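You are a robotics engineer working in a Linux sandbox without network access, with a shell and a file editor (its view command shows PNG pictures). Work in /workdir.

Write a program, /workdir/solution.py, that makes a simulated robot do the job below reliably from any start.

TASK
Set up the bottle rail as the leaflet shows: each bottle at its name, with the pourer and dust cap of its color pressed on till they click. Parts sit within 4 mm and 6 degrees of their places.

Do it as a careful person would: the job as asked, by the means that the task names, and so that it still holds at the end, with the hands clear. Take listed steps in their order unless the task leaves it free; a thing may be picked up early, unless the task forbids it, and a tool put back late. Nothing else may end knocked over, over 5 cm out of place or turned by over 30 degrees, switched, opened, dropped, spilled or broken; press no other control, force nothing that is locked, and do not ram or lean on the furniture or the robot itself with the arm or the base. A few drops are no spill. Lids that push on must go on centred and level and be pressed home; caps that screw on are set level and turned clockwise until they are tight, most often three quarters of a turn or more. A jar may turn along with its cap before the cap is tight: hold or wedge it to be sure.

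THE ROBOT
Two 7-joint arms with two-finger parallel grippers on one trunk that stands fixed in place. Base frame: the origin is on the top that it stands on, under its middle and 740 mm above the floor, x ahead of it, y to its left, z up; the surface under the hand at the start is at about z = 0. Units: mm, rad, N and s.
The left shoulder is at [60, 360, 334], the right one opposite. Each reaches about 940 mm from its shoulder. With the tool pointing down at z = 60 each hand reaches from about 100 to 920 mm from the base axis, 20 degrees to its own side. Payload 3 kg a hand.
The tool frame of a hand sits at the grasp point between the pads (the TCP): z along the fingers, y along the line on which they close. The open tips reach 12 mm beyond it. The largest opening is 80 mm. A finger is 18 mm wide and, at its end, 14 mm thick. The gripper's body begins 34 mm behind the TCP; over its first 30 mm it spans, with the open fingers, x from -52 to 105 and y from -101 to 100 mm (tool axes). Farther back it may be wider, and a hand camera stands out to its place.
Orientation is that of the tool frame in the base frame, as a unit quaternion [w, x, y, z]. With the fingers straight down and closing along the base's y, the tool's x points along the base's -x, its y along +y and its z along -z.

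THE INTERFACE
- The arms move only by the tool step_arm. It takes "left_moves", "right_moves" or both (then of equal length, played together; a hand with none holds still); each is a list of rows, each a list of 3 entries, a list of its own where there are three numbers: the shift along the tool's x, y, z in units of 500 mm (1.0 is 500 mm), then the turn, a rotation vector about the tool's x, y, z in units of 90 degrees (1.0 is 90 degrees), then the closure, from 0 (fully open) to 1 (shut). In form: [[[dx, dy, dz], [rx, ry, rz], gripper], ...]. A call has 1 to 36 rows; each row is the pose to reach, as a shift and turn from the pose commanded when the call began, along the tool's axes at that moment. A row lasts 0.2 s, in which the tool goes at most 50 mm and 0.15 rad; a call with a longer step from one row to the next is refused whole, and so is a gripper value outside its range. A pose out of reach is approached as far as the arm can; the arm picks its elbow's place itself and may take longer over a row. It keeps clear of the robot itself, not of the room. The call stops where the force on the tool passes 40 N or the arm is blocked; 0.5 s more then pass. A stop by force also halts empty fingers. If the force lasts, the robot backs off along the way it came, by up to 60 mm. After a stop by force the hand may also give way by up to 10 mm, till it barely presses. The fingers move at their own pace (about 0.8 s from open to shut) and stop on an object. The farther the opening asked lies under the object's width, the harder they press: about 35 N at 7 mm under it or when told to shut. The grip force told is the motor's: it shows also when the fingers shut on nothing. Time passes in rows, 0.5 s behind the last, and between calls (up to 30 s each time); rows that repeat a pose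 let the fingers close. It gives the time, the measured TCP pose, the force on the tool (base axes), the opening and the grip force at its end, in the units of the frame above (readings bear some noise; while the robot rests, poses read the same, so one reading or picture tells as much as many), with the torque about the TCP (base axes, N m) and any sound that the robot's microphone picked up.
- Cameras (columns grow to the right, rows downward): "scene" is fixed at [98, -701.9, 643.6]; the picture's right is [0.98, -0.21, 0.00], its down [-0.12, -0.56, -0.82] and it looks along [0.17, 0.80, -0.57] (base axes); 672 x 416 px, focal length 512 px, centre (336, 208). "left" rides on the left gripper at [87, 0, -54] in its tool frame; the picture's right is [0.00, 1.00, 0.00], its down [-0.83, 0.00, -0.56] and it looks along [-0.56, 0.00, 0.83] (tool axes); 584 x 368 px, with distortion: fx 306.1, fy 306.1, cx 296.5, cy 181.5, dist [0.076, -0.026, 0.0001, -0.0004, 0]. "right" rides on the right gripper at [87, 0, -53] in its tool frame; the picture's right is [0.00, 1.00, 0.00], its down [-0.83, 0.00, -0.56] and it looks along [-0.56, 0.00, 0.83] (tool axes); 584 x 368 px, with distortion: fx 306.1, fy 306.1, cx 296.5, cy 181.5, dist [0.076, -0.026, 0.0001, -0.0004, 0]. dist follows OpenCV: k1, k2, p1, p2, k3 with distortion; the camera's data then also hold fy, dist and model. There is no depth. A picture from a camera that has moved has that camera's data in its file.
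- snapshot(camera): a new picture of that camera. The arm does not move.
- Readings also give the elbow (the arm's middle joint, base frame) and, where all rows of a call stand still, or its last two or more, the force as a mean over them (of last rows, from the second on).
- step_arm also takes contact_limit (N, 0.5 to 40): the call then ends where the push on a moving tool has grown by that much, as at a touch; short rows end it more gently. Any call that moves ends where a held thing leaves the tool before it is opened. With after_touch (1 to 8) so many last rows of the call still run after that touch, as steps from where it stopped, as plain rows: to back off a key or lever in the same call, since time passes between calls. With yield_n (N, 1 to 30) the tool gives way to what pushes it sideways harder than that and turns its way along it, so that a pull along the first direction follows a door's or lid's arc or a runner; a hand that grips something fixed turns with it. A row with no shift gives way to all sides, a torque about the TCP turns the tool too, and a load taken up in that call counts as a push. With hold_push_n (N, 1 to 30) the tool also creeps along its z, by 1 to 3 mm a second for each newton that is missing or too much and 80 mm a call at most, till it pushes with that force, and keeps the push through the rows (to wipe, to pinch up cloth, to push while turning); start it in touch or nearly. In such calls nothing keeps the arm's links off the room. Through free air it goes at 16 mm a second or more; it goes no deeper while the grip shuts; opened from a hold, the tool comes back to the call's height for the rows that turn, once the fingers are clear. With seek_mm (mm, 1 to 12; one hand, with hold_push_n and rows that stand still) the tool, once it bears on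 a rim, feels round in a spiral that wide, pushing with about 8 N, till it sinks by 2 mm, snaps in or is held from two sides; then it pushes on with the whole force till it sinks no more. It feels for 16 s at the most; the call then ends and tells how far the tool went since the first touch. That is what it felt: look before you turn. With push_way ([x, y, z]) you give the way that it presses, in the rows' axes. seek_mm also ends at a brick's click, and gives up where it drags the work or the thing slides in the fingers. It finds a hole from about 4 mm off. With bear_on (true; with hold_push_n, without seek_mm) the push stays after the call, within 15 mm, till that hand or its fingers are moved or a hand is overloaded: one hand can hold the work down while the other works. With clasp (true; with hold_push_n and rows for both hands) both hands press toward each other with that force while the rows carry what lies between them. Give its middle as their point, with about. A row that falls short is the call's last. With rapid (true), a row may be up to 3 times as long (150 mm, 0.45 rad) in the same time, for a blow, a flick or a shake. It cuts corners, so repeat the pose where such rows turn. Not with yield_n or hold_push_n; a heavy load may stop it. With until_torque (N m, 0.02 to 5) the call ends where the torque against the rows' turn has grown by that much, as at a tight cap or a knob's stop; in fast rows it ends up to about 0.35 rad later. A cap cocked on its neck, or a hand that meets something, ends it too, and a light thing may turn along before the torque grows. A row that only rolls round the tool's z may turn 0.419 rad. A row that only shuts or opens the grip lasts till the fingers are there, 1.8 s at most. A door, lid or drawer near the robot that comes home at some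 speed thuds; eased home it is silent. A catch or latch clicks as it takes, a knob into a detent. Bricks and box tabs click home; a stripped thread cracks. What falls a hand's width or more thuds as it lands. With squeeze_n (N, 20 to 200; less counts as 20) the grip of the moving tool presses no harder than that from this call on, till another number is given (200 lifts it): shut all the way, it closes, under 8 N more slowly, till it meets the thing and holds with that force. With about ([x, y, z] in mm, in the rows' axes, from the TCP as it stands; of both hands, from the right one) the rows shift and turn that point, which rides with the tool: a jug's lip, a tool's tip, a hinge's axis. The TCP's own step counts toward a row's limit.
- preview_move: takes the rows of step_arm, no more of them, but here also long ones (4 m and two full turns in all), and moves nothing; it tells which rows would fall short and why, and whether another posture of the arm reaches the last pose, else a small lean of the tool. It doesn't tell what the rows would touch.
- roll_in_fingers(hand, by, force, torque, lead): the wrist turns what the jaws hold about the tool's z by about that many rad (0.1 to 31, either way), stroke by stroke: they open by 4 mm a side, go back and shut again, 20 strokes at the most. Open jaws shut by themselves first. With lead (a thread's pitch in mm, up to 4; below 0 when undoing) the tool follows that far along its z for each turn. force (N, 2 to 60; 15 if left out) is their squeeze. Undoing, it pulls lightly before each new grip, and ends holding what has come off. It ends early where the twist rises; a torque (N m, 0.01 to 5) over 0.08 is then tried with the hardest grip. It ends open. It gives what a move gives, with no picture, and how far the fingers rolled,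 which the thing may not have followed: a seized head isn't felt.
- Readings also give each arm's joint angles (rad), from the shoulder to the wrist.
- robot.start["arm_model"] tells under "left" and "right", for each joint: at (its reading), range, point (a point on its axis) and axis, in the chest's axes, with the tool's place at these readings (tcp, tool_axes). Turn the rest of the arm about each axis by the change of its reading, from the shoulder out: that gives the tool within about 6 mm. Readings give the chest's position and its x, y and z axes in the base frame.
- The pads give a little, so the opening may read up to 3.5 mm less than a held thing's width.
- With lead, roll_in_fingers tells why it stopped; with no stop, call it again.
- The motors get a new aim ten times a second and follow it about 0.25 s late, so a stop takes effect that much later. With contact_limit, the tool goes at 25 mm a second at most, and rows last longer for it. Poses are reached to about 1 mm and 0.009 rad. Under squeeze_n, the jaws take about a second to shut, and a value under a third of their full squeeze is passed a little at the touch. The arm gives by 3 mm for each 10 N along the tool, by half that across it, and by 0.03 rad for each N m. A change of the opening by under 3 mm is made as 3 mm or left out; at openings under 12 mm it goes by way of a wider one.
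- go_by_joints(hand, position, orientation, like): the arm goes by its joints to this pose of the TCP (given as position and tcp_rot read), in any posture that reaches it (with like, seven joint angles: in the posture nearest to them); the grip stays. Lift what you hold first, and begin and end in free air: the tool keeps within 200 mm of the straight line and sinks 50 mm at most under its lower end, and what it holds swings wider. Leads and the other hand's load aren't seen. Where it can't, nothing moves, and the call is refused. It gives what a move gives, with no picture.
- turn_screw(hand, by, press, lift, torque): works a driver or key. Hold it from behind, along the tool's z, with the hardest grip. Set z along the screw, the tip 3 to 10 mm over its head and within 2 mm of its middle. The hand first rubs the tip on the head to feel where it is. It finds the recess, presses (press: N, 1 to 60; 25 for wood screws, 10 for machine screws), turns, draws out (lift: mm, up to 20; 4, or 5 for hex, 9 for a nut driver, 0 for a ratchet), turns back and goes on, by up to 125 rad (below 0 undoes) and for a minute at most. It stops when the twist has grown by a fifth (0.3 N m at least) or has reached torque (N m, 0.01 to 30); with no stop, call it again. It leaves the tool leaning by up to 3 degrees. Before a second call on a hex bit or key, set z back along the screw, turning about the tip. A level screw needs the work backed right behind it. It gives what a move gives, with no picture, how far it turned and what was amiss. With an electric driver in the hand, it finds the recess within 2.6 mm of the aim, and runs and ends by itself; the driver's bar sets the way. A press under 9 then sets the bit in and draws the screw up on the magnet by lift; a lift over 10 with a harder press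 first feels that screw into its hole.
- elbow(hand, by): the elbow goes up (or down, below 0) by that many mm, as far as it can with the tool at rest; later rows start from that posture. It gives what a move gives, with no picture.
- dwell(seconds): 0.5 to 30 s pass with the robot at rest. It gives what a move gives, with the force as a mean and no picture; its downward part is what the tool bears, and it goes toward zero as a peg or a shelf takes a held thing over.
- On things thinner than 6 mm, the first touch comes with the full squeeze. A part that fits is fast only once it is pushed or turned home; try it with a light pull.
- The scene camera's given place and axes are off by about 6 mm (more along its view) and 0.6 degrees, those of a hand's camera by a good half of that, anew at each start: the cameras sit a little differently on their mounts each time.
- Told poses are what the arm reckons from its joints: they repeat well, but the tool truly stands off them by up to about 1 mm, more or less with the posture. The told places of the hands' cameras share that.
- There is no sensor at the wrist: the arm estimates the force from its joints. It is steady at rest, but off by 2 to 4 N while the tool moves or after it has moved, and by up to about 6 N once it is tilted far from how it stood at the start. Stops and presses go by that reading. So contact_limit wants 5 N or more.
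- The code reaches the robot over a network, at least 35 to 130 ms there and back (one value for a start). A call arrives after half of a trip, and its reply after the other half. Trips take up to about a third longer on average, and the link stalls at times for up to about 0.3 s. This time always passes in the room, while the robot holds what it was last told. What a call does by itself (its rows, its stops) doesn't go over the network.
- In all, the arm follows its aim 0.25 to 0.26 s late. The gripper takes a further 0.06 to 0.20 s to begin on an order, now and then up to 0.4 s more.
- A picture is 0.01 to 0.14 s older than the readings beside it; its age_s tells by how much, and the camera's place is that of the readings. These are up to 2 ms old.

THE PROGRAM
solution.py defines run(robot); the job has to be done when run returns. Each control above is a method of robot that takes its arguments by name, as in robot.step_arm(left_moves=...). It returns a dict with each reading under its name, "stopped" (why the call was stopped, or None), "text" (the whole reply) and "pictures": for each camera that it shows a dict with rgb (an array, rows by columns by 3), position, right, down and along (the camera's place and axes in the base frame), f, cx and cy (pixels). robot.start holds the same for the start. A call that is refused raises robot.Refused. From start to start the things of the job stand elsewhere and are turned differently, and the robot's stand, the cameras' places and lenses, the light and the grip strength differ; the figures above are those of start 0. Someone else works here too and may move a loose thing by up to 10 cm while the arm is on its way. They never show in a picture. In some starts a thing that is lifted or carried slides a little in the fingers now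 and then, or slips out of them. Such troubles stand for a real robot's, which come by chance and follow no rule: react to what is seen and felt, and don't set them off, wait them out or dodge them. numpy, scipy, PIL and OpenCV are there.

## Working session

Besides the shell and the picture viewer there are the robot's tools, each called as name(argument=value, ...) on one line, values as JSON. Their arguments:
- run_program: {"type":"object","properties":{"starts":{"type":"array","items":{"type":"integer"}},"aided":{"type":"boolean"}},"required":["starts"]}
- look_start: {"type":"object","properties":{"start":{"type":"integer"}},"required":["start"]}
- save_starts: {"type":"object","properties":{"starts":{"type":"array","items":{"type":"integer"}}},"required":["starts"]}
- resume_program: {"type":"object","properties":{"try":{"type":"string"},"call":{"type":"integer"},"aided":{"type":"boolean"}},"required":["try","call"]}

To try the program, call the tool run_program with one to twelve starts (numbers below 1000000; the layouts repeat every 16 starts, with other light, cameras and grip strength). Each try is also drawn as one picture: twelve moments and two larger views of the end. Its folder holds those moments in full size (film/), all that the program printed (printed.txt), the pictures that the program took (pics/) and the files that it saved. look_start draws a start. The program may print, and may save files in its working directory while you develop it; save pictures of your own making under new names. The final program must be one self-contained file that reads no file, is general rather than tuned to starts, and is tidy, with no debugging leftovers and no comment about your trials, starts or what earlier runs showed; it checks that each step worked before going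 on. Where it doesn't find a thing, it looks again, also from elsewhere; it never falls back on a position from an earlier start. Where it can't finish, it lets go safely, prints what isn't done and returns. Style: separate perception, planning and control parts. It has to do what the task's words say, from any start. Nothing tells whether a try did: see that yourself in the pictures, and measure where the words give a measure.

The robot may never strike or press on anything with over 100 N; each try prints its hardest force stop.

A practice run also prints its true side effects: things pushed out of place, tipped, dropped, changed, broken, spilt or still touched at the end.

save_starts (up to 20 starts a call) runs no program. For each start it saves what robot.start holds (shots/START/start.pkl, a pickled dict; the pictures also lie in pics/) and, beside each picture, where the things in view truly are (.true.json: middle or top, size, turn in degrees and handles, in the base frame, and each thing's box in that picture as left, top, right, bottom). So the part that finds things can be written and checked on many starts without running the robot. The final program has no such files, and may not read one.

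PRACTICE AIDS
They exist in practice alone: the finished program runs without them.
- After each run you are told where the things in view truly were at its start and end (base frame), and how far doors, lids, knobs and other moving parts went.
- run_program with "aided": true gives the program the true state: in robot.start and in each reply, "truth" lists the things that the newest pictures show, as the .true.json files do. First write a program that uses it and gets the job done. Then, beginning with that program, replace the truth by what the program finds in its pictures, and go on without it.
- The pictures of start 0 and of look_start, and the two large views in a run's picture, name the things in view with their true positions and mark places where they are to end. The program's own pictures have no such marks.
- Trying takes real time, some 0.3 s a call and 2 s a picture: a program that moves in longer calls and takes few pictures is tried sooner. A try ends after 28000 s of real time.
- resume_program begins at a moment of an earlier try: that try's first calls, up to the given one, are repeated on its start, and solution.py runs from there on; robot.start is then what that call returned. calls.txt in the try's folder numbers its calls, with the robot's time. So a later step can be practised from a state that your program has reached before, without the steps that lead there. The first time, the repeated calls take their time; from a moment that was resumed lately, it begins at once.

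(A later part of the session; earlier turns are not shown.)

```bash
cd /workdir && cat src/kin.py src/obst.py src/plan.py
```

```text
class Kinematics:
    """Forward and inverse kinematics of one arm, and the balls that enclose its links."""

    # Link, centre in the link's axes (y towards the robot's middle), radius.
    LINK_BALLS = (
        (0, 0, 62, 0, 62), (0, 0, -62, 0, 62), (0, 0, 0, -70, 80),
        (1, 0, 0, 70, 72), (1, 0, 0, 140, 60),
        (2, 0, 0, 205, 60), (2, 45, 0, 265, 66), (2, 82, 52, 316, 58), (2, 82, -52, 316, 58),
        (3, -45, 0, 50, 66), (3, -82, 0, 110, 58),
        (4, 0, 5, -225, 55), (4, 0, 40, -165, 45), (4, 0, 72, -110, 40), (4, 0, 82, -55, 44),
        (4, 0, 80, 0, 52),
        (5, 0, 0, 0, 54), (5, -44, 0, 0, 52), (5, -88, 0, -40, 50), (5, -88, 0, 15, 48),
        (6, 0, 0, -130, 52), (6, 0, 55, -130, 42), (6, 0, -55, -130, 42),
        (6, 0, 0, -66, 42), (6, 0, 42, -64, 36), (6, 0, -42, -64, 36), (6, 0, 78, -64, 36),
        (6, 0, -78, -64, 36), (6, 55, 0, -76, 20), (6, 91, 0, -55, 23), (6, -40, 0, -52, 26),
        (6, 0, 42, -10, 27), (6, 0, -42, -10, 27), (6, 0, 0, -10, 24),
    )
    MOVING_BALLS, ARM_BALLS, HAND_BALLS = slice(5, None), slice(5, -11), slice(-11, None)

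    def __init__(self, model, chest):
        points, axes = np.array(model["point"]), unit(np.array(model["axis"]))
        points = np.vstack([points, model["tcp"]])
        for joint, angle in enumerate(model["at"]):
            undo = turn_by(-angle * axes[joint])
            points[joint + 1:] = (points[joint + 1:] - points[joint]) @ undo.T + points[joint]
            axes[joint + 1:] = axes[joint + 1:] @ undo.T
        self.signs = np.sign(axes.sum(axis=1))
        self.limits = np.array(model["range"])
        self.shoulder = points[0] + chest
        in_plane = np.array([1.0, 0.0, 1.0])
        self.upper = (points[3] - points[0]) * in_plane
        self.fore = (points[4] - points[3]) * in_plane
        self.wrist_offset, _, self.tool_length = points[7] - points[4]

        balls = np.array(self.LINK_BALLS, float)
        self.ball_links = balls[:, 0].astype(int)
        self.ball_centres = balls[:, 1:4] * [1.0, -np.sign(self.shoulder[1]), 1.0]
        self.ball_radii = balls[:, 4]
        first, second = np.meshgrid(self.ball_links, self.ball_links, indexing="ij")
        in_hand = np.arange(len(balls)) >= len(balls) + self.HAND_BALLS.start
        on_forearm = (first == 4) & (self.ball_centres[:, 2:] < -100)
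        self.ball_pairs = np.nonzero(((first <= 1) & (second >= 5))
                                     | (((first <= 3) | on_forearm) & in_hand))

    def links(self, joints):
        """Rotations (n, 7, 3, 3) and origins (n, 7, 3) of the links; the last is the tool."""
        angles = np.atleast_2d(joints) * self.signs
        rotations, rotation = [], np.eye(3)
        for joint in range(7):
            rotation = rotation @ (turn_y if joint % 2 else turn_z)(angles[:, joint])
            rotations.append(rotation)
        shoulder = np.broadcast_to(self.shoulder, (len(angles), 3))
        elbow = shoulder + rotations[2] @ self.upper
        wrist = elbow + rotations[3] @ self.fore
        tcp = wrist + rotations[5] @ [self.wrist_offset, 0.0, self.tool_length]
        return np.stack(rotations, 1), np.stack([shoulder] * 3 + [elbow, wrist, wrist, tcp], 1)

    def pose(self, joints):
        rotations, origins = self.links(joints)
        return Pose(origins[0, 6], rotations[0, 6])

    def balls(self, joints):
        rotations, origins = self.links(joints)
        return origins[:, self.ball_links] + np.einsum(
            "nbij,bj->nbi", rotations[:, self.ball_links], self.ball_centres)

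    def surface(self, joints):
        """Points on the moving links."""
        spokes = unit(np.delete(lattice(*[(-1.0, 0.0, 1.0)] * 3), 13, axis=0))
        balls = self.balls(joints)[0, :, None] + self.ball_radii[:, None, None] * spokes
        return balls.reshape(-1, 3)

    def self_clearance(self, balls):
        first, second = self.ball_pairs
        gaps = np.linalg.norm(balls[:, first] - balls[:, second], axis=-1)
        return (gaps - self.ball_radii[first] - self.ball_radii[second]).min(axis=1)

    def limit_margin(self, joints):
        return np.minimum(joints - self.limits[:, 0], self.limits[:, 1] - joints).min(axis=-1)

    def postures(self, pose, last_joint=None):
        """Joint angles (n, 7) within the limits that reach the pose, over the last joint's range."""
        if last_joint is None:
            last_joint = np.arange(*self.limits[6], 0.08)
        q7 = np.tile(last_joint * self.signs[6], 4)
        wrist_side = np.repeat([1.0, 1.0, -1.0, -1.0], len(last_joint))
        shoulder_side = np.repeat([1.0, -1.0, 1.0, -1.0], len(last_joint))
        link6 = pose.rotation @ turn_z(-q7)
        reach = pose.position - link6 @ [self.wrist_offset, 0.0, self.tool_length] - self.shoulder
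        upper, fore = np.linalg.norm(self.upper), np.linalg.norm(self.fore)
        with np.errstate(invalid="ignore"):
            q4 = (np.arccos(((reach ** 2).sum(1) - upper ** 2 - fore ** 2) / (2 * upper * fore))
                  + np.arctan2(self.upper[0], self.upper[2]) - np.arctan2(self.fore[0], self.fore[2]))
            in4 = turn_y(-q4) @ self.upper + self.fore
            in6 = np.einsum("nji,nj->ni", link6, reach)
            q6 = (wrist_side * np.arccos(in4[:, 2] / np.hypot(in6[:, 0], in6[:, 2]))
                  - np.arctan2(in6[:, 0], in6[:, 2]))
            in5 = np.einsum("nij,nj->ni", turn_y(q6), in6)
            q5 = np.arctan2(in4[:, 1], in4[:, 0]) - np.arctan2(in5[:, 1], in5[:, 0])
            link3 = link6 @ turn_y(-q6) @ turn_z(-q5) @ turn_y(-q4)
            q2 = shoulder_side * np.arccos(np.clip(link3[:, 2, 2], -1.0, 1.0))
            q1 = np.arctan2(shoulder_side * link3[:, 1, 2], shoulder_side * link3[:, 0, 2])
            q3 = np.arctan2(shoulder_side * link3[:, 2, 1], -shoulder_side * link3[:, 2, 0])
            joints = np.stack([q1, q2, q3, q4, q5, q6, q7], 1) * self.signs
            middle = self.limits.mean(axis=1)
            joints = (joints - middle + np.pi) % (2 * np.pi) - np.pi + middle
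            return joints[self.limit_margin(joints) > 0]

    def follow(self, joints, poses):
        """Postures (n, m, 7) that go from n postures through m near poses with the least motion."""
        joints, track = np.array(joints, float, ndmin=2), []
        for pose in poses:
            for _ in range(3):
                rotations, origins = self.links(joints)
                axes = np.stack([rotations[:, j, :, 1 if j % 2 else 2] for j in range(7)], 1)
                axes *= self.signs[:, None]
                levers = (origins[:, 6:] - origins) / 300.0
                jacobian = np.concatenate([np.cross(axes, levers), axes], -1)
                rest = pose.rotation @ rotations[:, 6].transpose(0, 2, 1)
                error = np.c_[(pose.position - origins[:, 6]) / 300.0,
                              Rotation.from_matrix(rest).as_rotvec()]
                damped = jacobian.transpose(0, 2, 1) @ jacobian + 1e-3 * np.eye(6)
                step = (jacobian @ np.linalg.solve(damped, error[..., None]))[..., 0]
                joints = joints + np.clip(step, -0.5, 0.5)
            missed = np.linalg.norm(self.links(joints)[1][:, 6] - pose.position, axis=1) > 2.0
            track.append(np.where(missed[:, None], 9.0, joints))
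        return np.stack(track, 1)
class Obstacles:
    """What an arm has to keep off: points on the things, a floor and the two walls."""

    BACK_WALL, LEFT_WALL = 750.0, 790.0

    def __init__(self, points, floor=0.0):
        self.points, self.floor = np.concatenate(points), floor
        self.tree = cKDTree(self.points)

    def room_clearance(self, points):
        return np.minimum(points[..., 2] - self.floor, np.minimum(self.BACK_WALL - points[..., 0],
                                                                  self.LEFT_WALL - points[..., 1]))

    def ball_clearance(self, centres, radii):
        """The least gap of each set of balls (..., b, 3)."""
        distances = self.tree.query(centres, distance_upper_bound=150)[0]
        return (np.minimum(distances, self.room_clearance(centres)) - radii).min(axis=-1)

    def box_clearance(self, poses, boxes):
        """The least gap of boxes in the tool's axes, over the poses."""
        boxes, least = np.array(boxes, float), 40.0
        low, high = boxes[:, 0].min(axis=0) - least, boxes[:, 1].max(axis=0) + least
        near = self.points[np.linalg.norm(self.points[:, :2] - poses[0].position[:2], axis=1) < 300]
        local = np.concatenate([pose.to_local(near) for pose in poses])
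        local = local[((local > low) & (local < high)).all(axis=1), None]
        beyond = np.maximum(boxes[:, 0] - local, local - boxes[:, 1])
        gaps = np.linalg.norm(np.maximum(beyond, 0), axis=-1) + np.minimum(beyond.max(axis=-1), 0)
        return float(gaps.min(initial=least))

    def body_clearance(self, poses):
        corners = np.concatenate([box_corners(box) for box in HAND_BOXES])
        room = min(self.room_clearance(pose.to_base(corners)).min() for pose in (poses[0], poses[-1]))
        return min(self.box_clearance(poses, HAND_BOXES), float(room))


def stand_surface(shoulders):
    """Points on the robot's mast and on the feet of its arms."""
    points = [circle(height * UP, 60 if height < 135 else 32, 18) for height in range(0, 800, 15)]
    for shoulder in shoulders:
        foot = shoulder * [1, 1, 0]
        points += [circle(foot + height * UP, 75 if height < 70 else 62, 30) for height in range(0, 250, 15)]
        points.append(box_surface((140, 190, 70), 15) + foot - [80, 0, 0])
    return np.concatenate(points)
# For each kind: the heights at which the fingers may hold it with what each costs, and the leans.
GRASP_HEIGHTS = {"bottle": {143: 0.0}, "pourer": {30: 0.0, 38: 0.3, 51: 1.5}, "cap": {19: 0.0}}
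GRASP_LEANS = {
    "bottle": (0, 15, -15, 30, -30, 45, -45, 60, -60, 75),
    "pourer": (0, 15, 30, 45, -15, -30, -45),
    "cap": (0, 15, -15, -30, -38),
}
FINGER_ROOM = (20.0, 13.0, 8.0, 4.5)
LOWEST_TCP = 15.5
TRAVEL_HEIGHT = 340.0
APPROACH = 95.0
BOTTLE_TILT = 0.4
AZIMUTHS = np.radians(np.arange(0, 360, 10))


def shortfall(value, least, ample):
    """A cost that is 0 from ample up, grows to 1 at least and is infinite below that."""
    return np.where(value < least, np.inf, np.clip((ample - value) / (ample - least), 0, 1) ** 2)


def straight_line(start, end, step):
    """Poses after start, up to end, at most that many mm apart, a radian counting as 320 mm."""
    distance, angle = start.gap(end)
    count = int(max(distance, angle * 320) / step) + 1
    return [start.towards(end, (index + 1) / count) for index in range(count)]


def backed_off(pose, distance):
    return pose.shifted(-distance * pose.rotation[:, 2])


def way_up(pose):
    """Poses straight above one, the first high enough for a joint move."""
    return [pose.shifted(rise * UP) for rise in np.arange(APPROACH, max(TRAVEL_HEIGHT - pose.position[2], 130), 50)]


def width_in_fingers(held):
    """The opening that a part, given in the tool's axes, takes up."""
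    points = held.surface()
    between = (np.abs(points[:, 0]) < 12) & (points[:, 2] > -7) & (points[:, 2] < 15)
    return 2 * float(np.abs(points[between, 1]).max(initial=0.0))


def seated_pose(held, seat, rotation):
    """The tool pose, turned about as given, that stands the held part upright on the seat."""
    rotation = turn_between(rotation @ held.axis, UP) @ rotation
    return Pose(seat - rotation @ held.pose.position, rotation)


def viewing_pose(eye, target, azimuth, mount):
    """The tool pose that puts the camera at eye, looking at the target, its top towards the azimuth."""
    rotation = turn_between(-UP, unit(target - eye)) @ tool_rotation(azimuth) @ turn_z(-np.pi / 2)
    return Pose(eye, rotation).carry(mount.relative(ORIGIN))


@dataclass(frozen=True)
class Grasp:
    """A way to take a part. For one that lies, the azimuth counts from that of its axis."""
    azimuth: float
    lean: float
    height: float

    def pose(self, part):
        position = part.point(self.height)
        position[2] = max(position[2], LOWEST_TCP)
        return Pose(position, tool_rotation(self.azimuth + (0 if part.standing else part.azimuth), self.lean))

    def hold(self, part):
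        """The part in the tool's axes, once it is taken."""
        return part.at(self.pose(part).relative(part.pose))


@dataclass
class Visit:
    """A goal for the tool, with the straight ways by which it comes and leaves.

    Both ways are listed from the goal outward, and may be cut short after their first pose.
    The joint waypoints lead to the outer end of the way in; posture is the arm's after leaving.
    """
    goal: Pose
    way_in: list
    way_out: list
    cost: float = 0.0
    opening: float = 80.0
    grasp: Grasp = None
    waypoints: list = None
    posture: np.ndarray = None


class Planner:
    """Plans for one arm as it stands, among the things and beside the rest of the robot."""

    def __init__(self, kinematics, joints, scene, robot_surface, held=None):
        self.kinematics, self.joints, self.held = kinematics, joints, held
        self.scene, self.robot_surface = scene, robot_surface
        floor = 0.0 if scene.rail and scene.leaflet else LEAFLET_SIZE[2]
        self.obstacles = Obstacles(scene.surface() + [robot_surface], floor)

    def later(self, joints, scene, held=None):
        return Planner(self.kinematics, joints, scene, self.robot_surface, held)

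    # ---- Postures and joint moves

    def posture_cost(self, joints):
        """The cost of postures (..., 7) for being near a limit, the arm itself or a thing."""
        arm, flat = self.kinematics, joints.reshape(-1, 7)
        balls = arm.balls(flat)
        gaps = self.obstacles.ball_clearance(balls[:, arm.ARM_BALLS], arm.ball_radii[arm.ARM_BALLS])
        cost = (shortfall(arm.limit_margin(flat), 0.07, 0.45) + shortfall(arm.self_clearance(balls), 6, 45)
                + shortfall(gaps, 10, 70))
        return cost.reshape(joints.shape[:-1])

    def clearances(self, joints):
        """For postures (n, 7): the gap of the arm and its load to the things, and to itself."""
        arm, held = self.kinematics, self.held
        balls = arm.balls(joints)
        gaps = self.obstacles.ball_clearance(balls[:, arm.MOVING_BALLS], arm.ball_radii[arm.MOVING_BALLS])
        if held:
            rotations, origins = arm.links(joints)
            heights = np.linspace(0, held.shape.length, 6)
            centres = origins[:, 6:] + np.einsum("nij,bj->nbi", rotations[:, 6], held.point(heights[:, None]))
            gaps = np.minimum(gaps, self.obstacles.ball_clearance(centres, held.shape.radius_at(heights)))
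            if held.kind == "bottle":
                gaps[(rotations[:, 6] @ held.axis)[:, 2] < np.cos(BOTTLE_TILT)] = -np.inf
        return gaps, arm.self_clearance(balls)

    def leg_is_clear(self, start, end):
        """Whether a joint move keeps its distance, which may be less only near a tight end."""
        shares = np.linspace(0, 1, 8 + int(np.abs(end - start).max() * 12))[:, None]
        joints = start + shares * (end - start)
        tcps = self.kinematics.links(joints)[1][:, 6]
        astray = np.linalg.norm(tcps - tcps[0] - shares * (tcps[-1] - tcps[0]), axis=1)
        if astray.max() > 150 or tcps[:, 2].min() < tcps[[0, -1], 2].min() - 30:
            return False
        gaps, inner = self.clearances(joints)
        needed = np.minimum(*(gaps[end] - 3 + 0.15 * np.linalg.norm(tcps - tcps[end], axis=1) for end in (0, -1)))
        return bool((gaps > np.minimum(needed, 40)).all() and inner.min() > min(8, inner[0] - 2, inner[-1] - 2))

    def roadmap(self, end):
        """Postures with much room round them, spread along the way to end."""
        arm, random = self.kinematics, np.random.default_rng(0)
        shares = random.uniform(-0.15, 1.15, (500, 1)).clip(0, 1)
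        joints = (self.joints + shares * (end - self.joints)
                  + random.normal(0, 1, (500, 7)) * random.uniform(0.1, 0.6, (500, 1)))
        if self.held and self.held.kind == "bottle":
            rotations, origins = (frames[:, 6] for frames in arm.links(joints))
            upright = Pose(origins, turn_between(rotations @ self.held.axis, UP) @ rotations)
            joints = arm.follow(joints, [upright, upright])[:, -1]
        gaps, inner = self.clearances(joints)
        return joints[(gaps > 55) & (inner > 15) & (arm.limit_margin(joints) > 0.15)][:60]

    def joint_way(self, end):
        """Postures that lead clear of everything to end, or None."""
        if self.leg_is_clear(self.joints, end):
            return [end]
        nodes = np.vstack([end, self.joints, self.roadmap(end)])
        lengths, clear = np.linalg.norm(nodes[:, None] - nodes, axis=-1) + 0.6, set()
        for _ in range(200):
            onward = dijkstra(lengths, indices=0, return_predecessors=True)[1]
            if onward[1] < 0:
                break
            path = [1]
            while path[-1]:
                path.append(onward[path[-1]])
            for leg in zip(path, path[1:]):
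                if leg not in clear and not self.leg_is_clear(*nodes[list(leg)]):
                    lengths[leg] = lengths[leg[::-1]] = 0.0
                    break
                clear.add(leg)
            else:
                return list(nodes[path[1:]])
        return None

    def along(self, postures, way):
        """How far each posture best goes along a way: the cost, the count of poses, the last posture."""
        track = self.kinematics.follow(postures, way)
        costs = np.maximum.accumulate(self.posture_cost(track), axis=1) + 0.25 * np.arange(len(way))[::-1]
        ends = costs.argmin(axis=1)
        return costs.min(axis=1), ends + 1, track[np.arange(len(track)), ends]

    def cheapest(self, visits, limit=np.inf):
        """The visit that the arm does best, with its ways and waypoints settled, or None."""
        ranked, best = [], None
        for visit in visits:
            postures = self.kinematics.postures(visit.goal) if visit.cost < limit else []
            if len(postures):
                fixed = (visit.cost + 0.1 * np.linalg.norm(postures - self.joints, axis=1)
                         + 0.15 * np.abs(postures[:, 2]))
                own = self.posture_cost(postures)
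                order = [index for index in np.argsort(fixed + own)[:30:3] if fixed[index] + own[index] < limit]
                if order:
                    ranked.append(((fixed + own)[order[0]], visit, postures[order], fixed[order], own[order]))
        for bound, visit, postures, fixed, own in sorted(ranked, key=lambda entry: entry[0])[:12]:
            if bound >= limit - 0.05:
                break
            cost_in, count_in, entries = self.along(postures, visit.way_in)
            cost_out, count_out, exits = self.along(postures, visit.way_out)
            costs = fixed + np.maximum(own, np.maximum(cost_in, cost_out))
            for index in np.argsort(costs)[:2]:
                waypoints = costs[index] < limit and self.joint_way(entries[index])
                if waypoints:
                    limit = costs[index]
                    best = replace(visit, cost=limit, waypoints=waypoints, posture=exits[index],
                                   way_in=visit.way_in[:count_in[index]], way_out=visit.way_out[:count_out[index]])
                    break
        return best

    def plan_pose(self, poses):
        """The best visit to any one of some poses in free air."""
        costs = [float(shortfall(self.obstacles.body_clearance([pose]), 25, 60)) for pose in poses]
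        return self.cheapest([Visit(pose, [pose], [pose], cost) for pose, cost in zip(poses, costs)])

    # ---- Taking and placing

    def hand_visit(self, goal, way_in, way_out, held):
        """A visit at which the fingers open round the part, costed for their room and the hand's."""
        poses = [goal] + straight_line(goal, way_in[0], 22) + straight_line(goal, way_out[0], 22)
        cost = float(shortfall(self.obstacles.body_clearance(poses), 5, 25))
        if not np.isfinite(cost):
            return Visit(goal, way_in, way_out, cost)
        openings = np.clip(width_in_fingers(held) + np.array(FINGER_ROOM), 12.5, 80)
        gaps = np.array([self.obstacles.box_clearance(poses, finger_boxes(opening)) for opening in openings])
        costs = 0.3 * np.arange(len(openings)) + 3.5 * shortfall(gaps, -1.5, 8) ** 1.5
        way_in, way_out = (way[:1] + list(takewhile(lambda pose: self.obstacles.body_clearance([pose]) > 15, way[1:]))
                           for way in (way_in, way_out))
        return Visit(goal, way_in, way_out, cost + float(costs.min()), float(openings[costs.argmin()]))

    def taking(self, part, grasp):
        goal = grasp.pose(part)
        hover = backed_off(goal, APPROACH)
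        way_in = [hover] + [hover.shifted(rise * UP) for rise in np.arange(50, 260 - hover.position[2], 50)]
        way_out = way_up(goal) if part.standing else way_in
        return replace(self.hand_visit(goal, way_in, way_out, grasp.hold(part)), grasp=grasp)

    def letting_go(self, goal):
        return self.hand_visit(goal, way_up(goal), way_up(goal), self.held)

    def plan_place(self, limit=np.inf):
        """The visit that puts the held part on its seat, or None."""
        seat, upright = self.scene.seat(self.held), turn_between(self.held.axis, UP)
        goals = [seated_pose(self.held, seat, turn_z(azimuth) @ upright) for azimuth in AZIMUTHS]
        return self.cheapest([self.letting_go(goal) for goal in goals], limit)

    def plan_take(self, part, limit=np.inf):
        """The visit that takes the part so that it can then be put on its seat, or None."""
        scene, best = self.scene.without(part), None
        beside = self.later(self.joints, scene)
        for cost, grasps in grasp_groups(part):
            if cost + 0.4 >= limit:
                break
            take = self.cheapest([beside.taking(part, grasp) for grasp in grasps], limit - cost)
            place = take and self.later(take.posture, scene, take.grasp.hold(part)).plan_place(
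                limit - cost - take.cost)
            if place:
                limit = cost + take.cost + place.cost
                best = replace(take, cost=limit)
        return best

    def plan_grab(self, part, limit=np.inf):
        """The visit that takes a lying part in any way, even across its axis, or None."""
        beside, visits = self.later(self.joints, self.scene.without(part)), []
        for azimuth, lean, (height, cost) in product(np.radians(np.arange(0, 360, 15)), np.radians([0, 15, -20, -35]),
                                                     GRASP_HEIGHTS[part.kind].items()):
            grasp = Grasp(azimuth, lean, height)
            twist = np.arcsin(abs(np.sin(azimuth)))
            if twist < (1.6 if part.kind == "cap" else 0.6) and fits_hand(part, grasp):
                visit = beside.taking(part, grasp)
                visits.append(replace(visit, cost=visit.cost + cost + abs(np.sin(2 * twist)) + twist + 0.3 * abs(lean)))
        return self.cheapest(visits, limit)

    def plan_put_down(self, part, limit=np.inf):
        """The visit that puts the held part on the table, to rest like the given one, or None."""
        return self.cheapest([self.letting_go(part.pose.carry(self.held.pose.relative(ORIGIN)))], limit)

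    def free_spots(self, near, count=5):
        """Places on the table between the arms' feet with much room round them."""
        spots = lattice(np.arange(170, 600, 20.0), np.arange(-450, 451, 20.0))
        low = self.obstacles.points[self.obstacles.points[:, 2] < 250, :2]
        worth = np.minimum(cKDTree(low).query(spots)[0], 140) - 0.06 * np.linalg.norm(spots - near[:2], axis=1)
        for _ in range(count):
            spot = spots[worth.argmax()]
            worth[np.linalg.norm(spots - spot, axis=1) < 90] = -np.inf
            yield spot


def plan_move_aside(part, carrier, takers):
    """Where and how turned the carrier best puts the part down, so that one of the takers can seat it."""
    best, limit = None, np.inf
    for spot in carrier.free_spots(part.middle):
        for turn in np.radians([0, 45, -45, 90, -90, 135, -135, 180]):
            position = np.r_[spot, part.pose.position[2]]
            moved = part.at(Pose(position, turn_z(turn) @ part.pose.rotation))
            put = carrier.plan_put_down(moved, min(limit, 3.0))
            for taker in takers if put else ():
                take = taker.later(taker.joints, taker.scene.with_part(moved)).plan_take(moved, min(limit, 4.0))
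                if take and take.cost + put.cost < limit:
                    best, limit = moved, take.cost + put.cost
            if limit < 3.2:
                return best
        if best:
            return best
    return None


def fits_hand(part, grasp):
    return Obstacles([part.surface()]).box_clearance([grasp.pose(part)], HAND_BOXES) > 2.0


def grasp_groups(part):
    """Grasps of the part, in groups that hold it alike, with what each hold costs; best first."""
    sides, groups = [AZIMUTHS] if part.standing else [[0.0], [np.pi]], []
    for lean, azimuths, (height, cost) in product(np.radians(GRASP_LEANS[part.kind]), sides,
                                                  GRASP_HEIGHTS[part.kind].items()):
        grasps = [Grasp(azimuth, lean, height) for azimuth in azimuths]
        axis = grasps[0].hold(part).axis
        slant = np.arctan2(-axis[0], -axis[2])
        if abs(slant) < 1.75 and fits_hand(part, grasps[0]):
            groups.append((cost + 0.3 * abs(lean) + 0.5 * slant ** 2 + max(-slant - 0.3, 0), grasps))
    return sorted(groups, key=lambda group: group[0])
```

```bash
cd /workdir && cat tmp/dev.py tmp/lib.py tmp/v.py tmp/show.sh; ls; ls -d */0* 2>/dev/null | head -40
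```

```text
# ---- development logging only
import pickle, time as _time, traceback
np.set_printoptions(suppress=True, linewidth=200)
_BN={'blue':'light rum','yellow':'gold rum','red':'dark rum','green':'lime juice'}
_D=dict(f=None,truth={},log=[],link=None,pic=None,t=0,n=0)
def _w(*a): print('%3d %4.0f'%(_D['n'],_D['t']),*a,file=_D['f'],flush=True)
def _tn(p): return 'small %s bottle'%_BN[p.colour] if p.kind=='bottle' else p.colour+(' pourer' if p.kind=='pourer' else ' dust cap')
def _err(p,axes=None):
    t=_D['truth'].get(_tn(p))
    if not t: return ''
    e=p.point(p.shape.length/2)-t['centre']
    if axes is not None: e=e@axes
    return 'err %s tilt %.0f/%.0f'%(e.round(1),np.degrees(np.arccos(np.clip(p.axis[2],-1,1))),t['tilt'])+(' yaw %.0f/%.0f'%(np.degrees(p.azimuth),t['yaw']) if p.kind=='cap' and not p.standing else '')
_call=Link.call
def _logged_call(self,control,**kw):
    h=kw.get('hand') or kw.get('camera') or ('left' if 'left_moves' in kw else 'right'); q0=np.array(self.readings[h+'_joint angles']); t0=self.readings['time_s']
    try: r=_call(self,control,**kw)
    except Mishap as m: _w('  REFUSED',control,h,m,kw.get('position'),kw.get('like'),q0); raise
    _D['n']+=1; R=self.readings; _D['t']=R['time_s']; q=np.array(R[h+'_joint angles'])
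    if control=='snapshot':
        old=_D['truth']; new={t['name']:t for t in r.get('truth',[])}
        _D['truth']=new; _D.setdefault('all',{})
        for n,t in new.items():
            o=_D['all'].get(n)
            if o and np.linalg.norm(np.subtract(o['centre'],t['centre']))>3 and t['centre'][2]<80: _w('  (truth moved)',n,o['centre'],'->',t['centre'],t['tilt'])
            _D['all'][n]=t
    x=(' STOP '+r['stopped'][:150] if r.get('stopped') else '')+(' HEARD '+str(r['heard']) if r.get('heard') else '')+(' OUT-OF-REACH' if 'out of reach' in r['text'] else '')
    if control=='go_by_joints': _w('  gj',h[0],np.round(kw['position']),'dq %.2f dt %.1f off %.2f'%(np.abs(q-q0).max(),R['time_s']-t0,np.abs(q-kw['like']).max()),q.round(2),x)
    if control=='step_arm': _w('  st',h[0],len(kw[h+'_moves']),kw.get('contact_limit',''),R[h+'_position'],'F',R[h+'_contact_force'],'w',R[h+'_gripper_width'],R[h+'_grasp_force'],q.round(2),x)
    return r
Link.call=_logged_call
_look=Arm.look
def _logged_look(self):
    p=_look(self); q=copy.copy(p); q.__dict__.pop('maps',None); q.rgb=q.rgb.astype(np.uint8)
    P=lambda a:(a.position,a.rotation); T=lambda a:(a.kind,a.colour,P(a.pose),a.score); sc=_D['job'].scene
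    _D['log'].append(dict(n=_D['n'],hand=self.hand,by=[f.name for f in traceback.extract_stack()[-4:-1]],rgb=q.rgb,camera=P(p.camera),tool=P(p.tool),opening=p.opening,focal=p.focal,centre=p.centre,dist=p.distortion,truth=_D['truth'],held=self.held and T(self.held),parts=[T(a) for a in sc.parts.values()],fix={k:getattr(sc,k) and P(getattr(sc,k)) for k in ('rail','block','leaflet')},plates=sc.plates,seated=set(_D['job'].seated)))
    _D['pic']=p; return p
Arm.look=_logged_look
def _wrap(name,show):
    f=globals()[name]
    def g(*a,**k):
        r=f(*a,**k); _w(name,show(r,*a)); return r
    globals()[name]=g
_wrap('find_parts',lambda r,pics,*a:''.join('\n            %s %.2f %s'%(n,p.score,_err(p)) for n,p in r.items()))
_wrap('measure_held',lambda r,pic,h:'%s %.2f shift %s turn %.1f %s'%(r.name,r.score,(r.pose.position-h.pose.position).round(1),np.degrees(angle_between(r.axis,h.axis)),_err(r.at(pic.tool.carry(r.pose)))))
_wrap('measure_seated',lambda r,pic,p:'%s %.2f shift %s %s'%(r.name,r.score,(r.pose.position-p.pose.position).round(1),_err(r)))
_wrap('measure_rail',lambda r,pics,p:'%.2f n%d shift %s true %s got %s'%(r.support,r.points,r.values.round(2),(_D['truth'].get('bottle rail') or {}).get('centre'),r.pose.position.round(1)))
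_wrap('find_fixture',lambda r,pics,n:'%s %.2f %s'%(n,r.support,r.pose.position.round(1)))
_wrap('calibrate_mount',lambda r,*a:'%.2f %s'%(r[1],r[0].position.round(1)))
_wrap('plan_move_aside',lambda r,*a:r and r.middle.round())
_choose=Job.choose
def _logged_choose(self,parts):
    t=_time.process_time(); r=_choose(self,parts)
    if r: a,p,v,s=r; _w('\n==== choose',a.hand,p.name,p.middle.round(),'aside' if s else '','az %.0f lean %.0f h %d open %.0f cost %.1f cpu %.0f'%(np.degrees(v.grasp.azimuth),np.degrees(v.grasp.lean),v.grasp.height,v.opening,v.cost,_time.process_time()-t))
    return r
Job.choose=_logged_choose
_hold=Arm.take_hold
def _logged_hold(self,part): _w('take_hold %.2f'%part.score,_err(part)); return _hold(self,part)
Arm.take_hold=_logged_hold
_push=Job.push_home
def _logged_push(self,arm,goal): _w('push_home goal',goal.position.round(1),'slant %.0f'%np.degrees(angle_between(goal.rotation[:,2],-UP))); return _push(self,arm,goal)
Job.push_home=_logged_push
def _mishap_init(self,*a): Exception.__init__(self,*a); _w('MISHAP',*a)
Mishap.__init__=_mishap_init
_init=Job.__init__
def _job_init(self,robot): _D['job']=self; _init(self,robot)
Job.__init__=_job_init
_run=run
def run(robot):
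    _D['f']=open('dev.txt','w'); t=_time.time()
    try: _run(robot)
    finally:
        pickle.dump(_D['log'],open('looks.pkl','wb')); _w('real %.0f cpu %.0f'%(_time.time()-t,_time.process_time()))
import sys,os; sys.path.insert(0,'/workdir/tmp')
from data import *; from base import q2R
from mont import mont
for f in ('p1_common.py','see1.py','see2.py','see3.py','see4.py','kin.py','obst.py','plan.py','ctl.py','job.py'):
    if os.path.exists('/workdir/src/'+f): exec(compile(open('/workdir/src/'+f).read(),'/workdir/src/'+f,'exec'))
np.set_printoptions(suppress=True,linewidth=200)
def told(p): 
    R=np.array([p['right'],p['down'],p['along']]).T; u,_,v=np.linalg.svd(R); return Pose(np.array(p['position'],float),u@v)
def tcp(o,h): return Pose(np.array(o[h+'_position']),q2R(o[h+'_tcp_rot']))
def calibrated(L,start=None,verbose=False):
    """list of pictures with .tag .hand .truth"""
    o0=start or L[-1][2]; out=[]; M={}
    for h in ('left','right'):
        p=o0['pictures'][h]; t=tcp(o0,h).relative(told(p)); m,s=calibrate_mount(Picture(p,t,ORIGIN,o0[h+'_gripper_width']),t); M[h]=(t,m)
        if verbose: print(h,np.round(m.position,1),round(s,2),end=' ')
    for tag,h,o in L:
        if h not in M: continue
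        t,m=M[h]; p=o['pictures'][h]; tool=told(p).carry(t.relative(ORIGIN)); pic=Picture(p,tool.carry(m),tool,o.get(h+'_gripper_width',80)); pic.tag,pic.hand,pic.truth=tag,h,{x['name']:x for x in o.get('truth',[])}; out.append(pic)
    return out
def draw(pic,pose,edges,z=4,box=None,im=None):
    if im is None: im=cv2.resize(np.clip(pic.rgb,0,255).astype(np.uint8)[...,::-1],None,fx=z,fy=z,interpolation=cv2.INTER_CUBIC)
    for e in edges:
        for u in pic.project(pose.to_base(e.points)): cv2.circle(im,tuple(np.round((u+.5)*z-.5).astype(int).tolist()),1,(255,0,255),-1)
    return im if box is None else im[max(0,box[1])*z:box[3]*z,max(0,box[0])*z:box[2]*z]
def ortho(pic,o,ex,ey,xr,yr,res,step=5):
    from cam import grid
    X,Y=np.meshgrid(np.arange(xr[0],xr[1],res),np.arange(yr[1],yr[0],-res)); uv=pic.project(np.array(o)+X[...,None]*ex+Y[...,None]*ey).astype(np.float32)
    return grid(cv2.remap(np.clip(pic.rgb,0,255).astype(np.uint8)[...,::-1],uv[...,0],uv[...,1],cv2.INTER_CUBIC),xr,yr,res,step)
BN={'blue':'light rum','yellow':'gold rum','red':'dark rum','green':'lime juice'}
def tname(kind,c): return 'small %s bottle'%BN[c] if kind=='bottle' else c+(' pourer' if kind=='pourer' else ' dust cap')
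def perr(p,t):
    c=p.point(p.shape.length/2); yaw=np.degrees(np.arctan2(p.axis[1],p.axis[0])); tilt=np.degrees(np.arccos(p.axis[2]))
    return c-t['centre'],tilt-t['tilt'],((yaw-t['yaw']+180)%360-180 if p.kind=='cap' and t['tilt']>45 else 0)
def looks(run):
    out={}
    for e in pickle.load(open('/workdir/runs/%s/looks.pkl'%run,'rb')):
        p=Picture(dict(rgb=e['rgb'],f=e['focal'][0],fy=e['focal'][1],cx=e['centre'][0],cy=e['centre'][1],dist=e['dist']),Pose(*e['camera']),Pose(*e['tool']),e['opening'])
        P=lambda a:a and Part(a[0],a[1],Pose(*a[2]),a[3])
        p.n,p.hand,p.by,p.truth,p.held,p.seated,p.run=e['n'],e['hand'],e['by'],e['truth'],P(e['held']),e['seated'],run
        p.scene=Scene(plates=e['plates'],parts={P(a).name:P(a) for a in e['parts']},**{k:v and Pose(*v) for k,v in e['fix'].items()}); out[p.n]=p
    return out
def snapto(part,pic):
    """the part moved to its true centre"""
    t=pic.truth[tname(part.kind,part.colour)]; return part.at(part.pose.shifted(np.array(t['centre'])-part.point(part.shape.length/2)))
def overlay(pic,parts,z=2,pads=True):
    im=draw(pic,ORIGIN,[],z)
    if pads: im=draw(pic,pic.tool,pad_outline(pic.opening),z,im=im)
    for p in parts: im=draw(pic,p.pose,part_outline(p,pic),z,im=im)
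    cv2.putText(im,'%s %s'%(pic.run[:3],pic.n),(5,25),0,.8,(255,255,255),2); return im
from lib import *
L=looks('014_start3'); ims=[]
for n,name in ((32,'green bottle'),(40,None),(94,'red bottle'),(118,'blue bottle'),(205,'red pourer'),(216,'red bottle'),(303,None),(306,'red pourer')):
    p=L[n]; parts=[]
    if name: parts.append(snapto(p.scene.parts[name],p))
    if p.held: parts.append(snapto(p.held.at(p.tool.carry(p.held.pose)),p))
    ims.append(overlay(p,parts))
mont(ims[:4],'m.png',2,.9); mont(ims[4:],'m2.png',2,.9)
#!/bin/bash
# show.sh run from to : dev log without joint angles and neighbour lists
awk -v a=$2 -v b=$3 '{n=$1+0; if ($1 ~ /^[0-9]+$/) c=n; if (c>=a && c<=b) print}' /workdir/runs/$1/dev.txt | grep -v '^            ' | sed -E 's/ \[[- 0-9.]{30,}\] ?/ /; s/stopped in row/row/; s/\((left|right) hand\): //; s/the force on the tool changed by as much as was asked.*/limit/' | cut -c1-${4:-170}
build.sh
pics
runs
shots
solution.py
src
start0
tmp
runs/002_start0
runs/003_start0
runs/004_start0
runs/005_start16
runs/006_start16
runs/007_start32
runs/009_start36
runs/009_start37
runs/010_start38
runs/010_start39
runs/010_start40
runs/010_start41
runs/010_start42
runs/010_start43
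runs/010_start44
runs/011_start45
runs/011_start46
runs/011_start47
runs/011_start48
runs/011_start49
runs/011_start50
runs/011_start51
runs/012_start0
runs/013_start3
runs/014_start3
shots/0
```

```bash
cd /workdir; tmp/show.sh 014_start3 0 130 | head -150
```

```text
  0    0 calibrate_mount 0.97 [ 89.4  -0.5 -55. ]
  0    0 calibrate_mount 0.98 [ 90.    1.  -56.8]
  1    2   st r 4  [580.2, -98.4, 420.1] F [1.0, 1.3, 0.0] w 80.0 0.1 
  2    3   st l 3  [451.3, 297.4, 420.0] F [1.3, 1.0, -1.4] w 80.0 0.0 
  3    5   gj l [330. 560. 444.] dq 0.72 dt 2.1 off 0.01 
  4    7   gj r [ 331. -300.  376.] dq 0.65 dt 1.8 off 0.01 
  7   10   gj r [341.   0. 376.] dq 0.48 dt 1.7 off 0.07 
 10   12   gj r [ 455. -143.  417.] dq 0.31 dt 1.6 off 0.04 
 13   16   gj r [ 330. -560.  444.] dq 0.95 dt 2.5 off 0.00 
 14   18   gj l [336. 229. 464.] dq 0.74 dt 2.1 off 0.00 
 17   21   gj l [457. 310. 457.] dq 0.23 dt 1.5 off 0.01 
 20   23   gj l [336. 479. 464.] dq 0.33 dt 1.5 off 0.00 
 22   25 find_fixture rail 0.74 [335.6 200.2   0. ]
 22   25 find_fixture leaflet 0.70 [614.2 176.    0. ]
 22   25 find_fixture block 0.85 [417.2 -69.6   0. ]
 22   25 find_parts 
 23   41   gj l [263.  90. 255.] dq 1.17 dt 16.7 off 0.06 
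 25   42 measure_rail 0.72 n256 shift [-1.52 -0.71  0.  ] true [334.0, 199.0, 25.0] got [334.1 199.5   0. ]
 25   42 
==== choose left green bottle [431. 506.  68.]  az 60 lean 0 h 143 open 48 cost 0.5 cpu 23
 26   68   gj l [431. 506. 238.] dq 1.31 dt 26.0 off 0.01 
 27   70   st l 1  [431.4, 506.1, 237.8] F [0.9, -0.1, -1.6] w 49.9 0.0 
 29   71 find_parts 
 30   72   st l 2  [432.7, 505.9, 180.8] F [1.3, 0.4, -0.2] w 49.9 0.0 
 33   75   st l 1  [432.5, 505.8, 181.0] F [1.3, 0.5, -0.2] w 47.2 0.1 
 34   76   st l 1  [432.4, 505.8, 173.5] F [0.6, -1.1, -0.1] w 47.2 0.1 
 35   78   st l 4 8.0 [432.5, 506.1, 143.0] F [0.8, 0.1, -0.6] w 47.2 0.1 
 35   78 take_hold 0.87 err [ 1.8  2.3 -0.2] tilt 0/0
 36   79   st l 1  [432.4, 506.1, 142.9] F [0.5, 0.5, -0.6] w 26.5 26.3 
 37   82   st l 8  [432.1, 506.1, 338.7] F [0.6, 0.3, -3.3] w 26.5 26.1 
 38   85   gj l [404. 114. 296.] dq 0.84 dt 3.1 off 0.00 
 40   86 measure_held green bottle 0.78 shift [ 0.5  0.3 -0.9] turn 0.4 err [ 2.5 -0.4  1.2] tilt 0/0
 41   88   st l 5  [405.4, 114.2, 203.7] F [1.3, 0.7, -3.5] w 26.5 26.0 
 43   89 measure_held green bottle 0.79 shift [0.  0.1 0. ] turn 0.1 err [ 2.4 -0.4  0.7] tilt 0/0
 43   89 measure_rail 0.84 n91 shift [ 0.25 -1.23 -0.  ] true [334.0, 199.0, 25.0] got [334.4 198.3   0. ]
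 44   90   st l 1  [405.3, 112.5, 204.0] F [0.8, 0.4, -4.2] w 26.5 25.5 
 44   90 push_home goal [405.7 112.4 149.9] slant 1
 45   92   st l 8 8.0 [406.2, 112.4, 185.7] F [1.5, -0.3, -2.9] w 26.5 26.3  STOP row 4 limit
 46   92   st l 1  [404.8, 112.8, 204.4] F [1.1, -0.3, -4.2] w 26.5 25.4 
 47   94   st l 2  [404.7, 112.8, 204.1] F [1.2, -0.2, -4.1] w 26.5 26.4 
 49   95 measure_held green bottle 0.80 shift [ 0.6 -0.   0. ] turn 0.3 err [ 2.6 -0.8  0.9] tilt 0/1
 49   95 measure_rail 0.84 n88 shift [ 0.16 -0.03 -0.  ] true [334.0, 199.0, 25.0] got [334.5 198.2   0. ]
 50   96   st l 1  [404.7, 112.8, 204.1] F [1.2, -0.3, -4.2] w 26.5 25.9 
 50   96 push_home goal [405.7 112.3 149.9] slant 0
 51   98   st l 8 8.0 [405.4, 112.2, 185.7] F [2.4, 0.3, -2.5] w 26.5 25.8  STOP row 4 limit
 52   98   st l 1  [404.8, 112.8, 203.8] F [1.3, 0.3, -4.2] w 26.5 25.7 
 53   99   st l 2  [404.9, 112.8, 203.6] F [1.3, 0.2, -3.9] w 26.5 26.4 
 55  100 measure_held green bottle 0.80 shift [ 0.1  0.  -0. ] turn 0.0 err [ 2.5 -0.7  1.4] tilt 0/1
 55  100 measure_rail 0.83 n87 shift [-0.19  0.29  0.  ] true [334.0, 199.0, 25.0] got [334.3 198.5   0. ]
 56  102   st l 1  [408.4, 113.0, 203.7] F [0.2, 0.4, -3.8] w 26.5 26.2 
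 56  102 push_home goal [408.6 112.6 149.8] slant 0
 57  105   st l 8 8.0 [409.0, 113.2, 151.1] F [1.5, -0.1, -1.8] w 26.1 25.8  STOP row 8 limit
 58  106   st l 1  [409.0, 113.2, 151.1] F [1.3, 0.0, 0.5] w 48.4 0.1 
 59  107   st l 2  [407.9, 112.9, 180.8] F [1.0, 0.4, -1.7] w 48.4 0.1 
 61  108 measure_seated green bottle 0.83 shift [ 2.  -0.5  0.2] err [ 2.4 -1.  -0.3] tilt 0/0
 62  110   st l 4  [404.9, 112.2, 295.2] F [0.5, 0.2, -0.5] w 48.4 0.0 
 62  110 
==== choose left yellow bottle [315. 494.  68.]  az 30 lean -30 h 143 open 48 cost 1.0 cpu 23
 63  135   gj l [357. 517. 225.] dq 0.79 dt 25.4 off 0.01 
 64  136   st l 1  [356.7, 517.2, 225.3] F [3.0, 1.1, -1.0] w 48.4 0.1 
 66  137 find_parts 
 67  138   st l 2  [331.7, 502.4, 175.7] F [3.6, 1.5, -0.3] w 48.4 0.1 
 70  141   st l 1  [331.6, 502.4, 176.0] F [3.5, 1.5, 0.0] w 48.4 0.1 
 71  141   st l 1  [328.9, 500.4, 168.9] F [2.9, 1.3, -0.2] w 48.4 0.1 
 72  143   st l 4 8.0 [315.8, 492.9, 142.9] F [3.7, 1.8, 0.0] w 48.4 0.1 
 72  143 take_hold 0.68 err [ 1.5  1.  -0.5] tilt 0/0
 73  144   st l 1  [315.8, 493.1, 143.9] F [2.6, 1.6, 3.1] w 26.5 26.0 
 74  147   st l 8  [315.5, 492.7, 338.1] F [3.9, 1.7, -3.5] w 26.1 26.3 
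 75  150   gj l [311. 227. 296.] dq 0.72 dt 3.0 off 0.01 
 77  151 measure_held yellow bottle 0.73 shift [-0.6 -0.2  2.8] turn 0.6 err [ 0.3 -0.4 -0.8] tilt 1/0
 78  153   st l 4  [310.2, 227.9, 207.4] F [1.2, 0.8, -2.2] w 26.1 25.4 
 80  154 measure_held yellow bottle 0.75 shift [-0.2  0.1  0.1] turn 0.0 err [ 0.2 -0.4 -0.6] tilt 0/1
 80  154 measure_rail 0.83 n93 shift [-0.19  0.6  -0.  ] true [334.0, 199.0, 25.0] got [334.1 199.1   0. ]
 81  155   st l 1  [310.2, 227.9, 207.7] F [1.0, 0.8, -2.1] w 26.1 26.0 
 81  155 push_home goal [310.6 228.3 153.8] slant 30
 82  158   st l 8 8.0 [310.7, 228.1, 153.2] F [1.2, 1.9, -2.8] w 26.1 26.0  STOP row 8 limit
 83  160   st l 1  [310.7, 228.1, 153.1] F [1.3, 1.9, -0.2] w 49.1 0.1 
 84  160   st l 2  [310.3, 228.2, 182.9] F [1.9, 1.4, -1.9] w 49.1 0.0 
 86  162 measure_seated yellow bottle 0.72 shift [-0.2 -0.2  0.1] err [-0.4 -0.3 -0.4] tilt 0/0
 87  163   st l 4  [310.3, 229.0, 298.3] F [1.1, 1.2, -0.9] w 49.1 0.1 
 87  163 
==== choose left red bottle [267. 394.  68.]  az 200 lean 45 h 143 open 48 cost 1.7 cpu 23
 88  191   gj l [331. 417. 210.] dq 2.98 dt 28.0 off 0.11 
 89  192   st l 1  [330.6, 417.0, 209.9] F [3.5, 1.6, -0.4] w 49.1 0.1 
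 91  193 find_parts 
 92  195   st l 3  [286.4, 404.9, 169.9] F [3.7, 2.2, 0.4] w 49.1 0.0 
 95  197   st l 1  [285.6, 404.1, 170.1] F [3.5, 2.1, 0.7] w 49.1 0.1 
 96  198   st l 1  [281.3, 402.4, 166.4] F [4.3, 3.2, 0.0] w 49.1 0.0 
 97  200   st l 4 8.0 [261.9, 395.3, 144.6] F [3.3, 2.2, 0.3] w 49.1 0.0 
 97  200 take_hold 0.41 err [-4.1  0.1  1.3] tilt 0/0
 98  201   st l 1  [261.9, 395.3, 144.7] F [3.5, 1.5, 0.3] w 26.9 25.5 
 99  203   st l 8  [261.3, 394.9, 339.4] F [4.4, 2.3, -2.9] w 26.9 25.7 
100  205   gj l [416. 272. 320.] dq 0.46 dt 2.2 off 0.02 
101  207   gj l [358. 170. 296.] dq 0.78 dt 2.1 off 0.02 
103  208 measure_held red bottle 0.71 shift [ 0.4 -0.2 -2.7] turn 0.1 err [-2.3  1.2  2.8] tilt 0/0
104  210   st l 5  [355.8, 169.9, 203.0] F [4.1, 1.8, -3.6] w 26.5 26.2 
106  212 measure_held red bottle 0.73 shift [ 0.1 -0.1 -0.1] turn 0.1 err [-2.1  0.4  3.7] tilt 0/0
106  212 measure_rail 0.00 n0 shift [0. 0. 0.] true [334.0, 199.0, 25.0] got [334.1 199.1   0. ]
107  213   st l 1  [355.8, 169.9, 203.3] F [4.3, 2.0, -3.8] w 26.5 25.8 
107  213 push_home goal [356.1 169.2 149.2] slant 45
108  216   st l 8 8.0 [355.9, 168.7, 152.5] F [3.4, 2.0, -1.6] w 26.5 25.5  STOP row 8 limit
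109  217   st l 1  [356.0, 168.8, 152.4] F [3.8, 2.2, 0.4] w 47.6 0.1 
110  218   st l 2  [356.2, 169.4, 182.2] F [3.5, 0.8, -0.2] w 47.6 0.1 
112  219 measure_seated red bottle 0.43 shift [-2.2  1.2  2.1] err [-2.8  0.6  1.6] tilt 0/0
113  221   st l 4  [354.9, 170.3, 294.6] F [3.7, 2.5, -0.4] w 47.6 0.0 
113  221 
==== choose left blue bottle [210. 485.  68.]  az 220 lean 60 h 143 open 48 cost 1.7 cpu 6
114  230   gj l [273. 537. 241.] dq 0.90 dt 8.8 off 0.13 
115  231   st l 2  [272.9, 537.1, 189.8] F [5.0, 3.1, 1.4] w 47.6 0.0 
116  232   st l 1  [272.9, 537.1, 190.1] F [4.6, 2.6, 1.3] w 50.7 0.2 
118  233 find_parts 
118  233 MISHAP the blue bottle is not where it was
119  238   gj l [277. 463. 339.] dq 2.60 dt 4.7 off 0.01 
120  239   st l 1  [277.7, 462.7, 339.1] F [2.2, 1.6, -1.3] w 79.6 0.0 
122  240 find_parts 
122  240 
==== choose left blue bottle [210. 485.  68.]  az 210 lean 60 h 143 open 48 cost 1.8 cpu 7
123  252   gj l [281. 526. 241.] dq 2.57 dt 12.0 off 0.15 
124  253   st l 2  [280.9, 526.2, 190.3] F [3.6, 3.5, 0.8] w 79.6 0.0 
125  255   st l 1  [280.7, 526.1, 190.4] F [3.5, 3.4, 0.7] w 49.5 0.0 
127  256 find_parts 
127  256 MISHAP the blue bottle is not where it was
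128  261   gj l [283. 484. 339.] dq 2.88 dt 5.0 off 0.01 
129  262   st l 1  [283.5, 484.5, 338.8] F [2.6, 1.8, -1.0] w 79.6 0.1 
```

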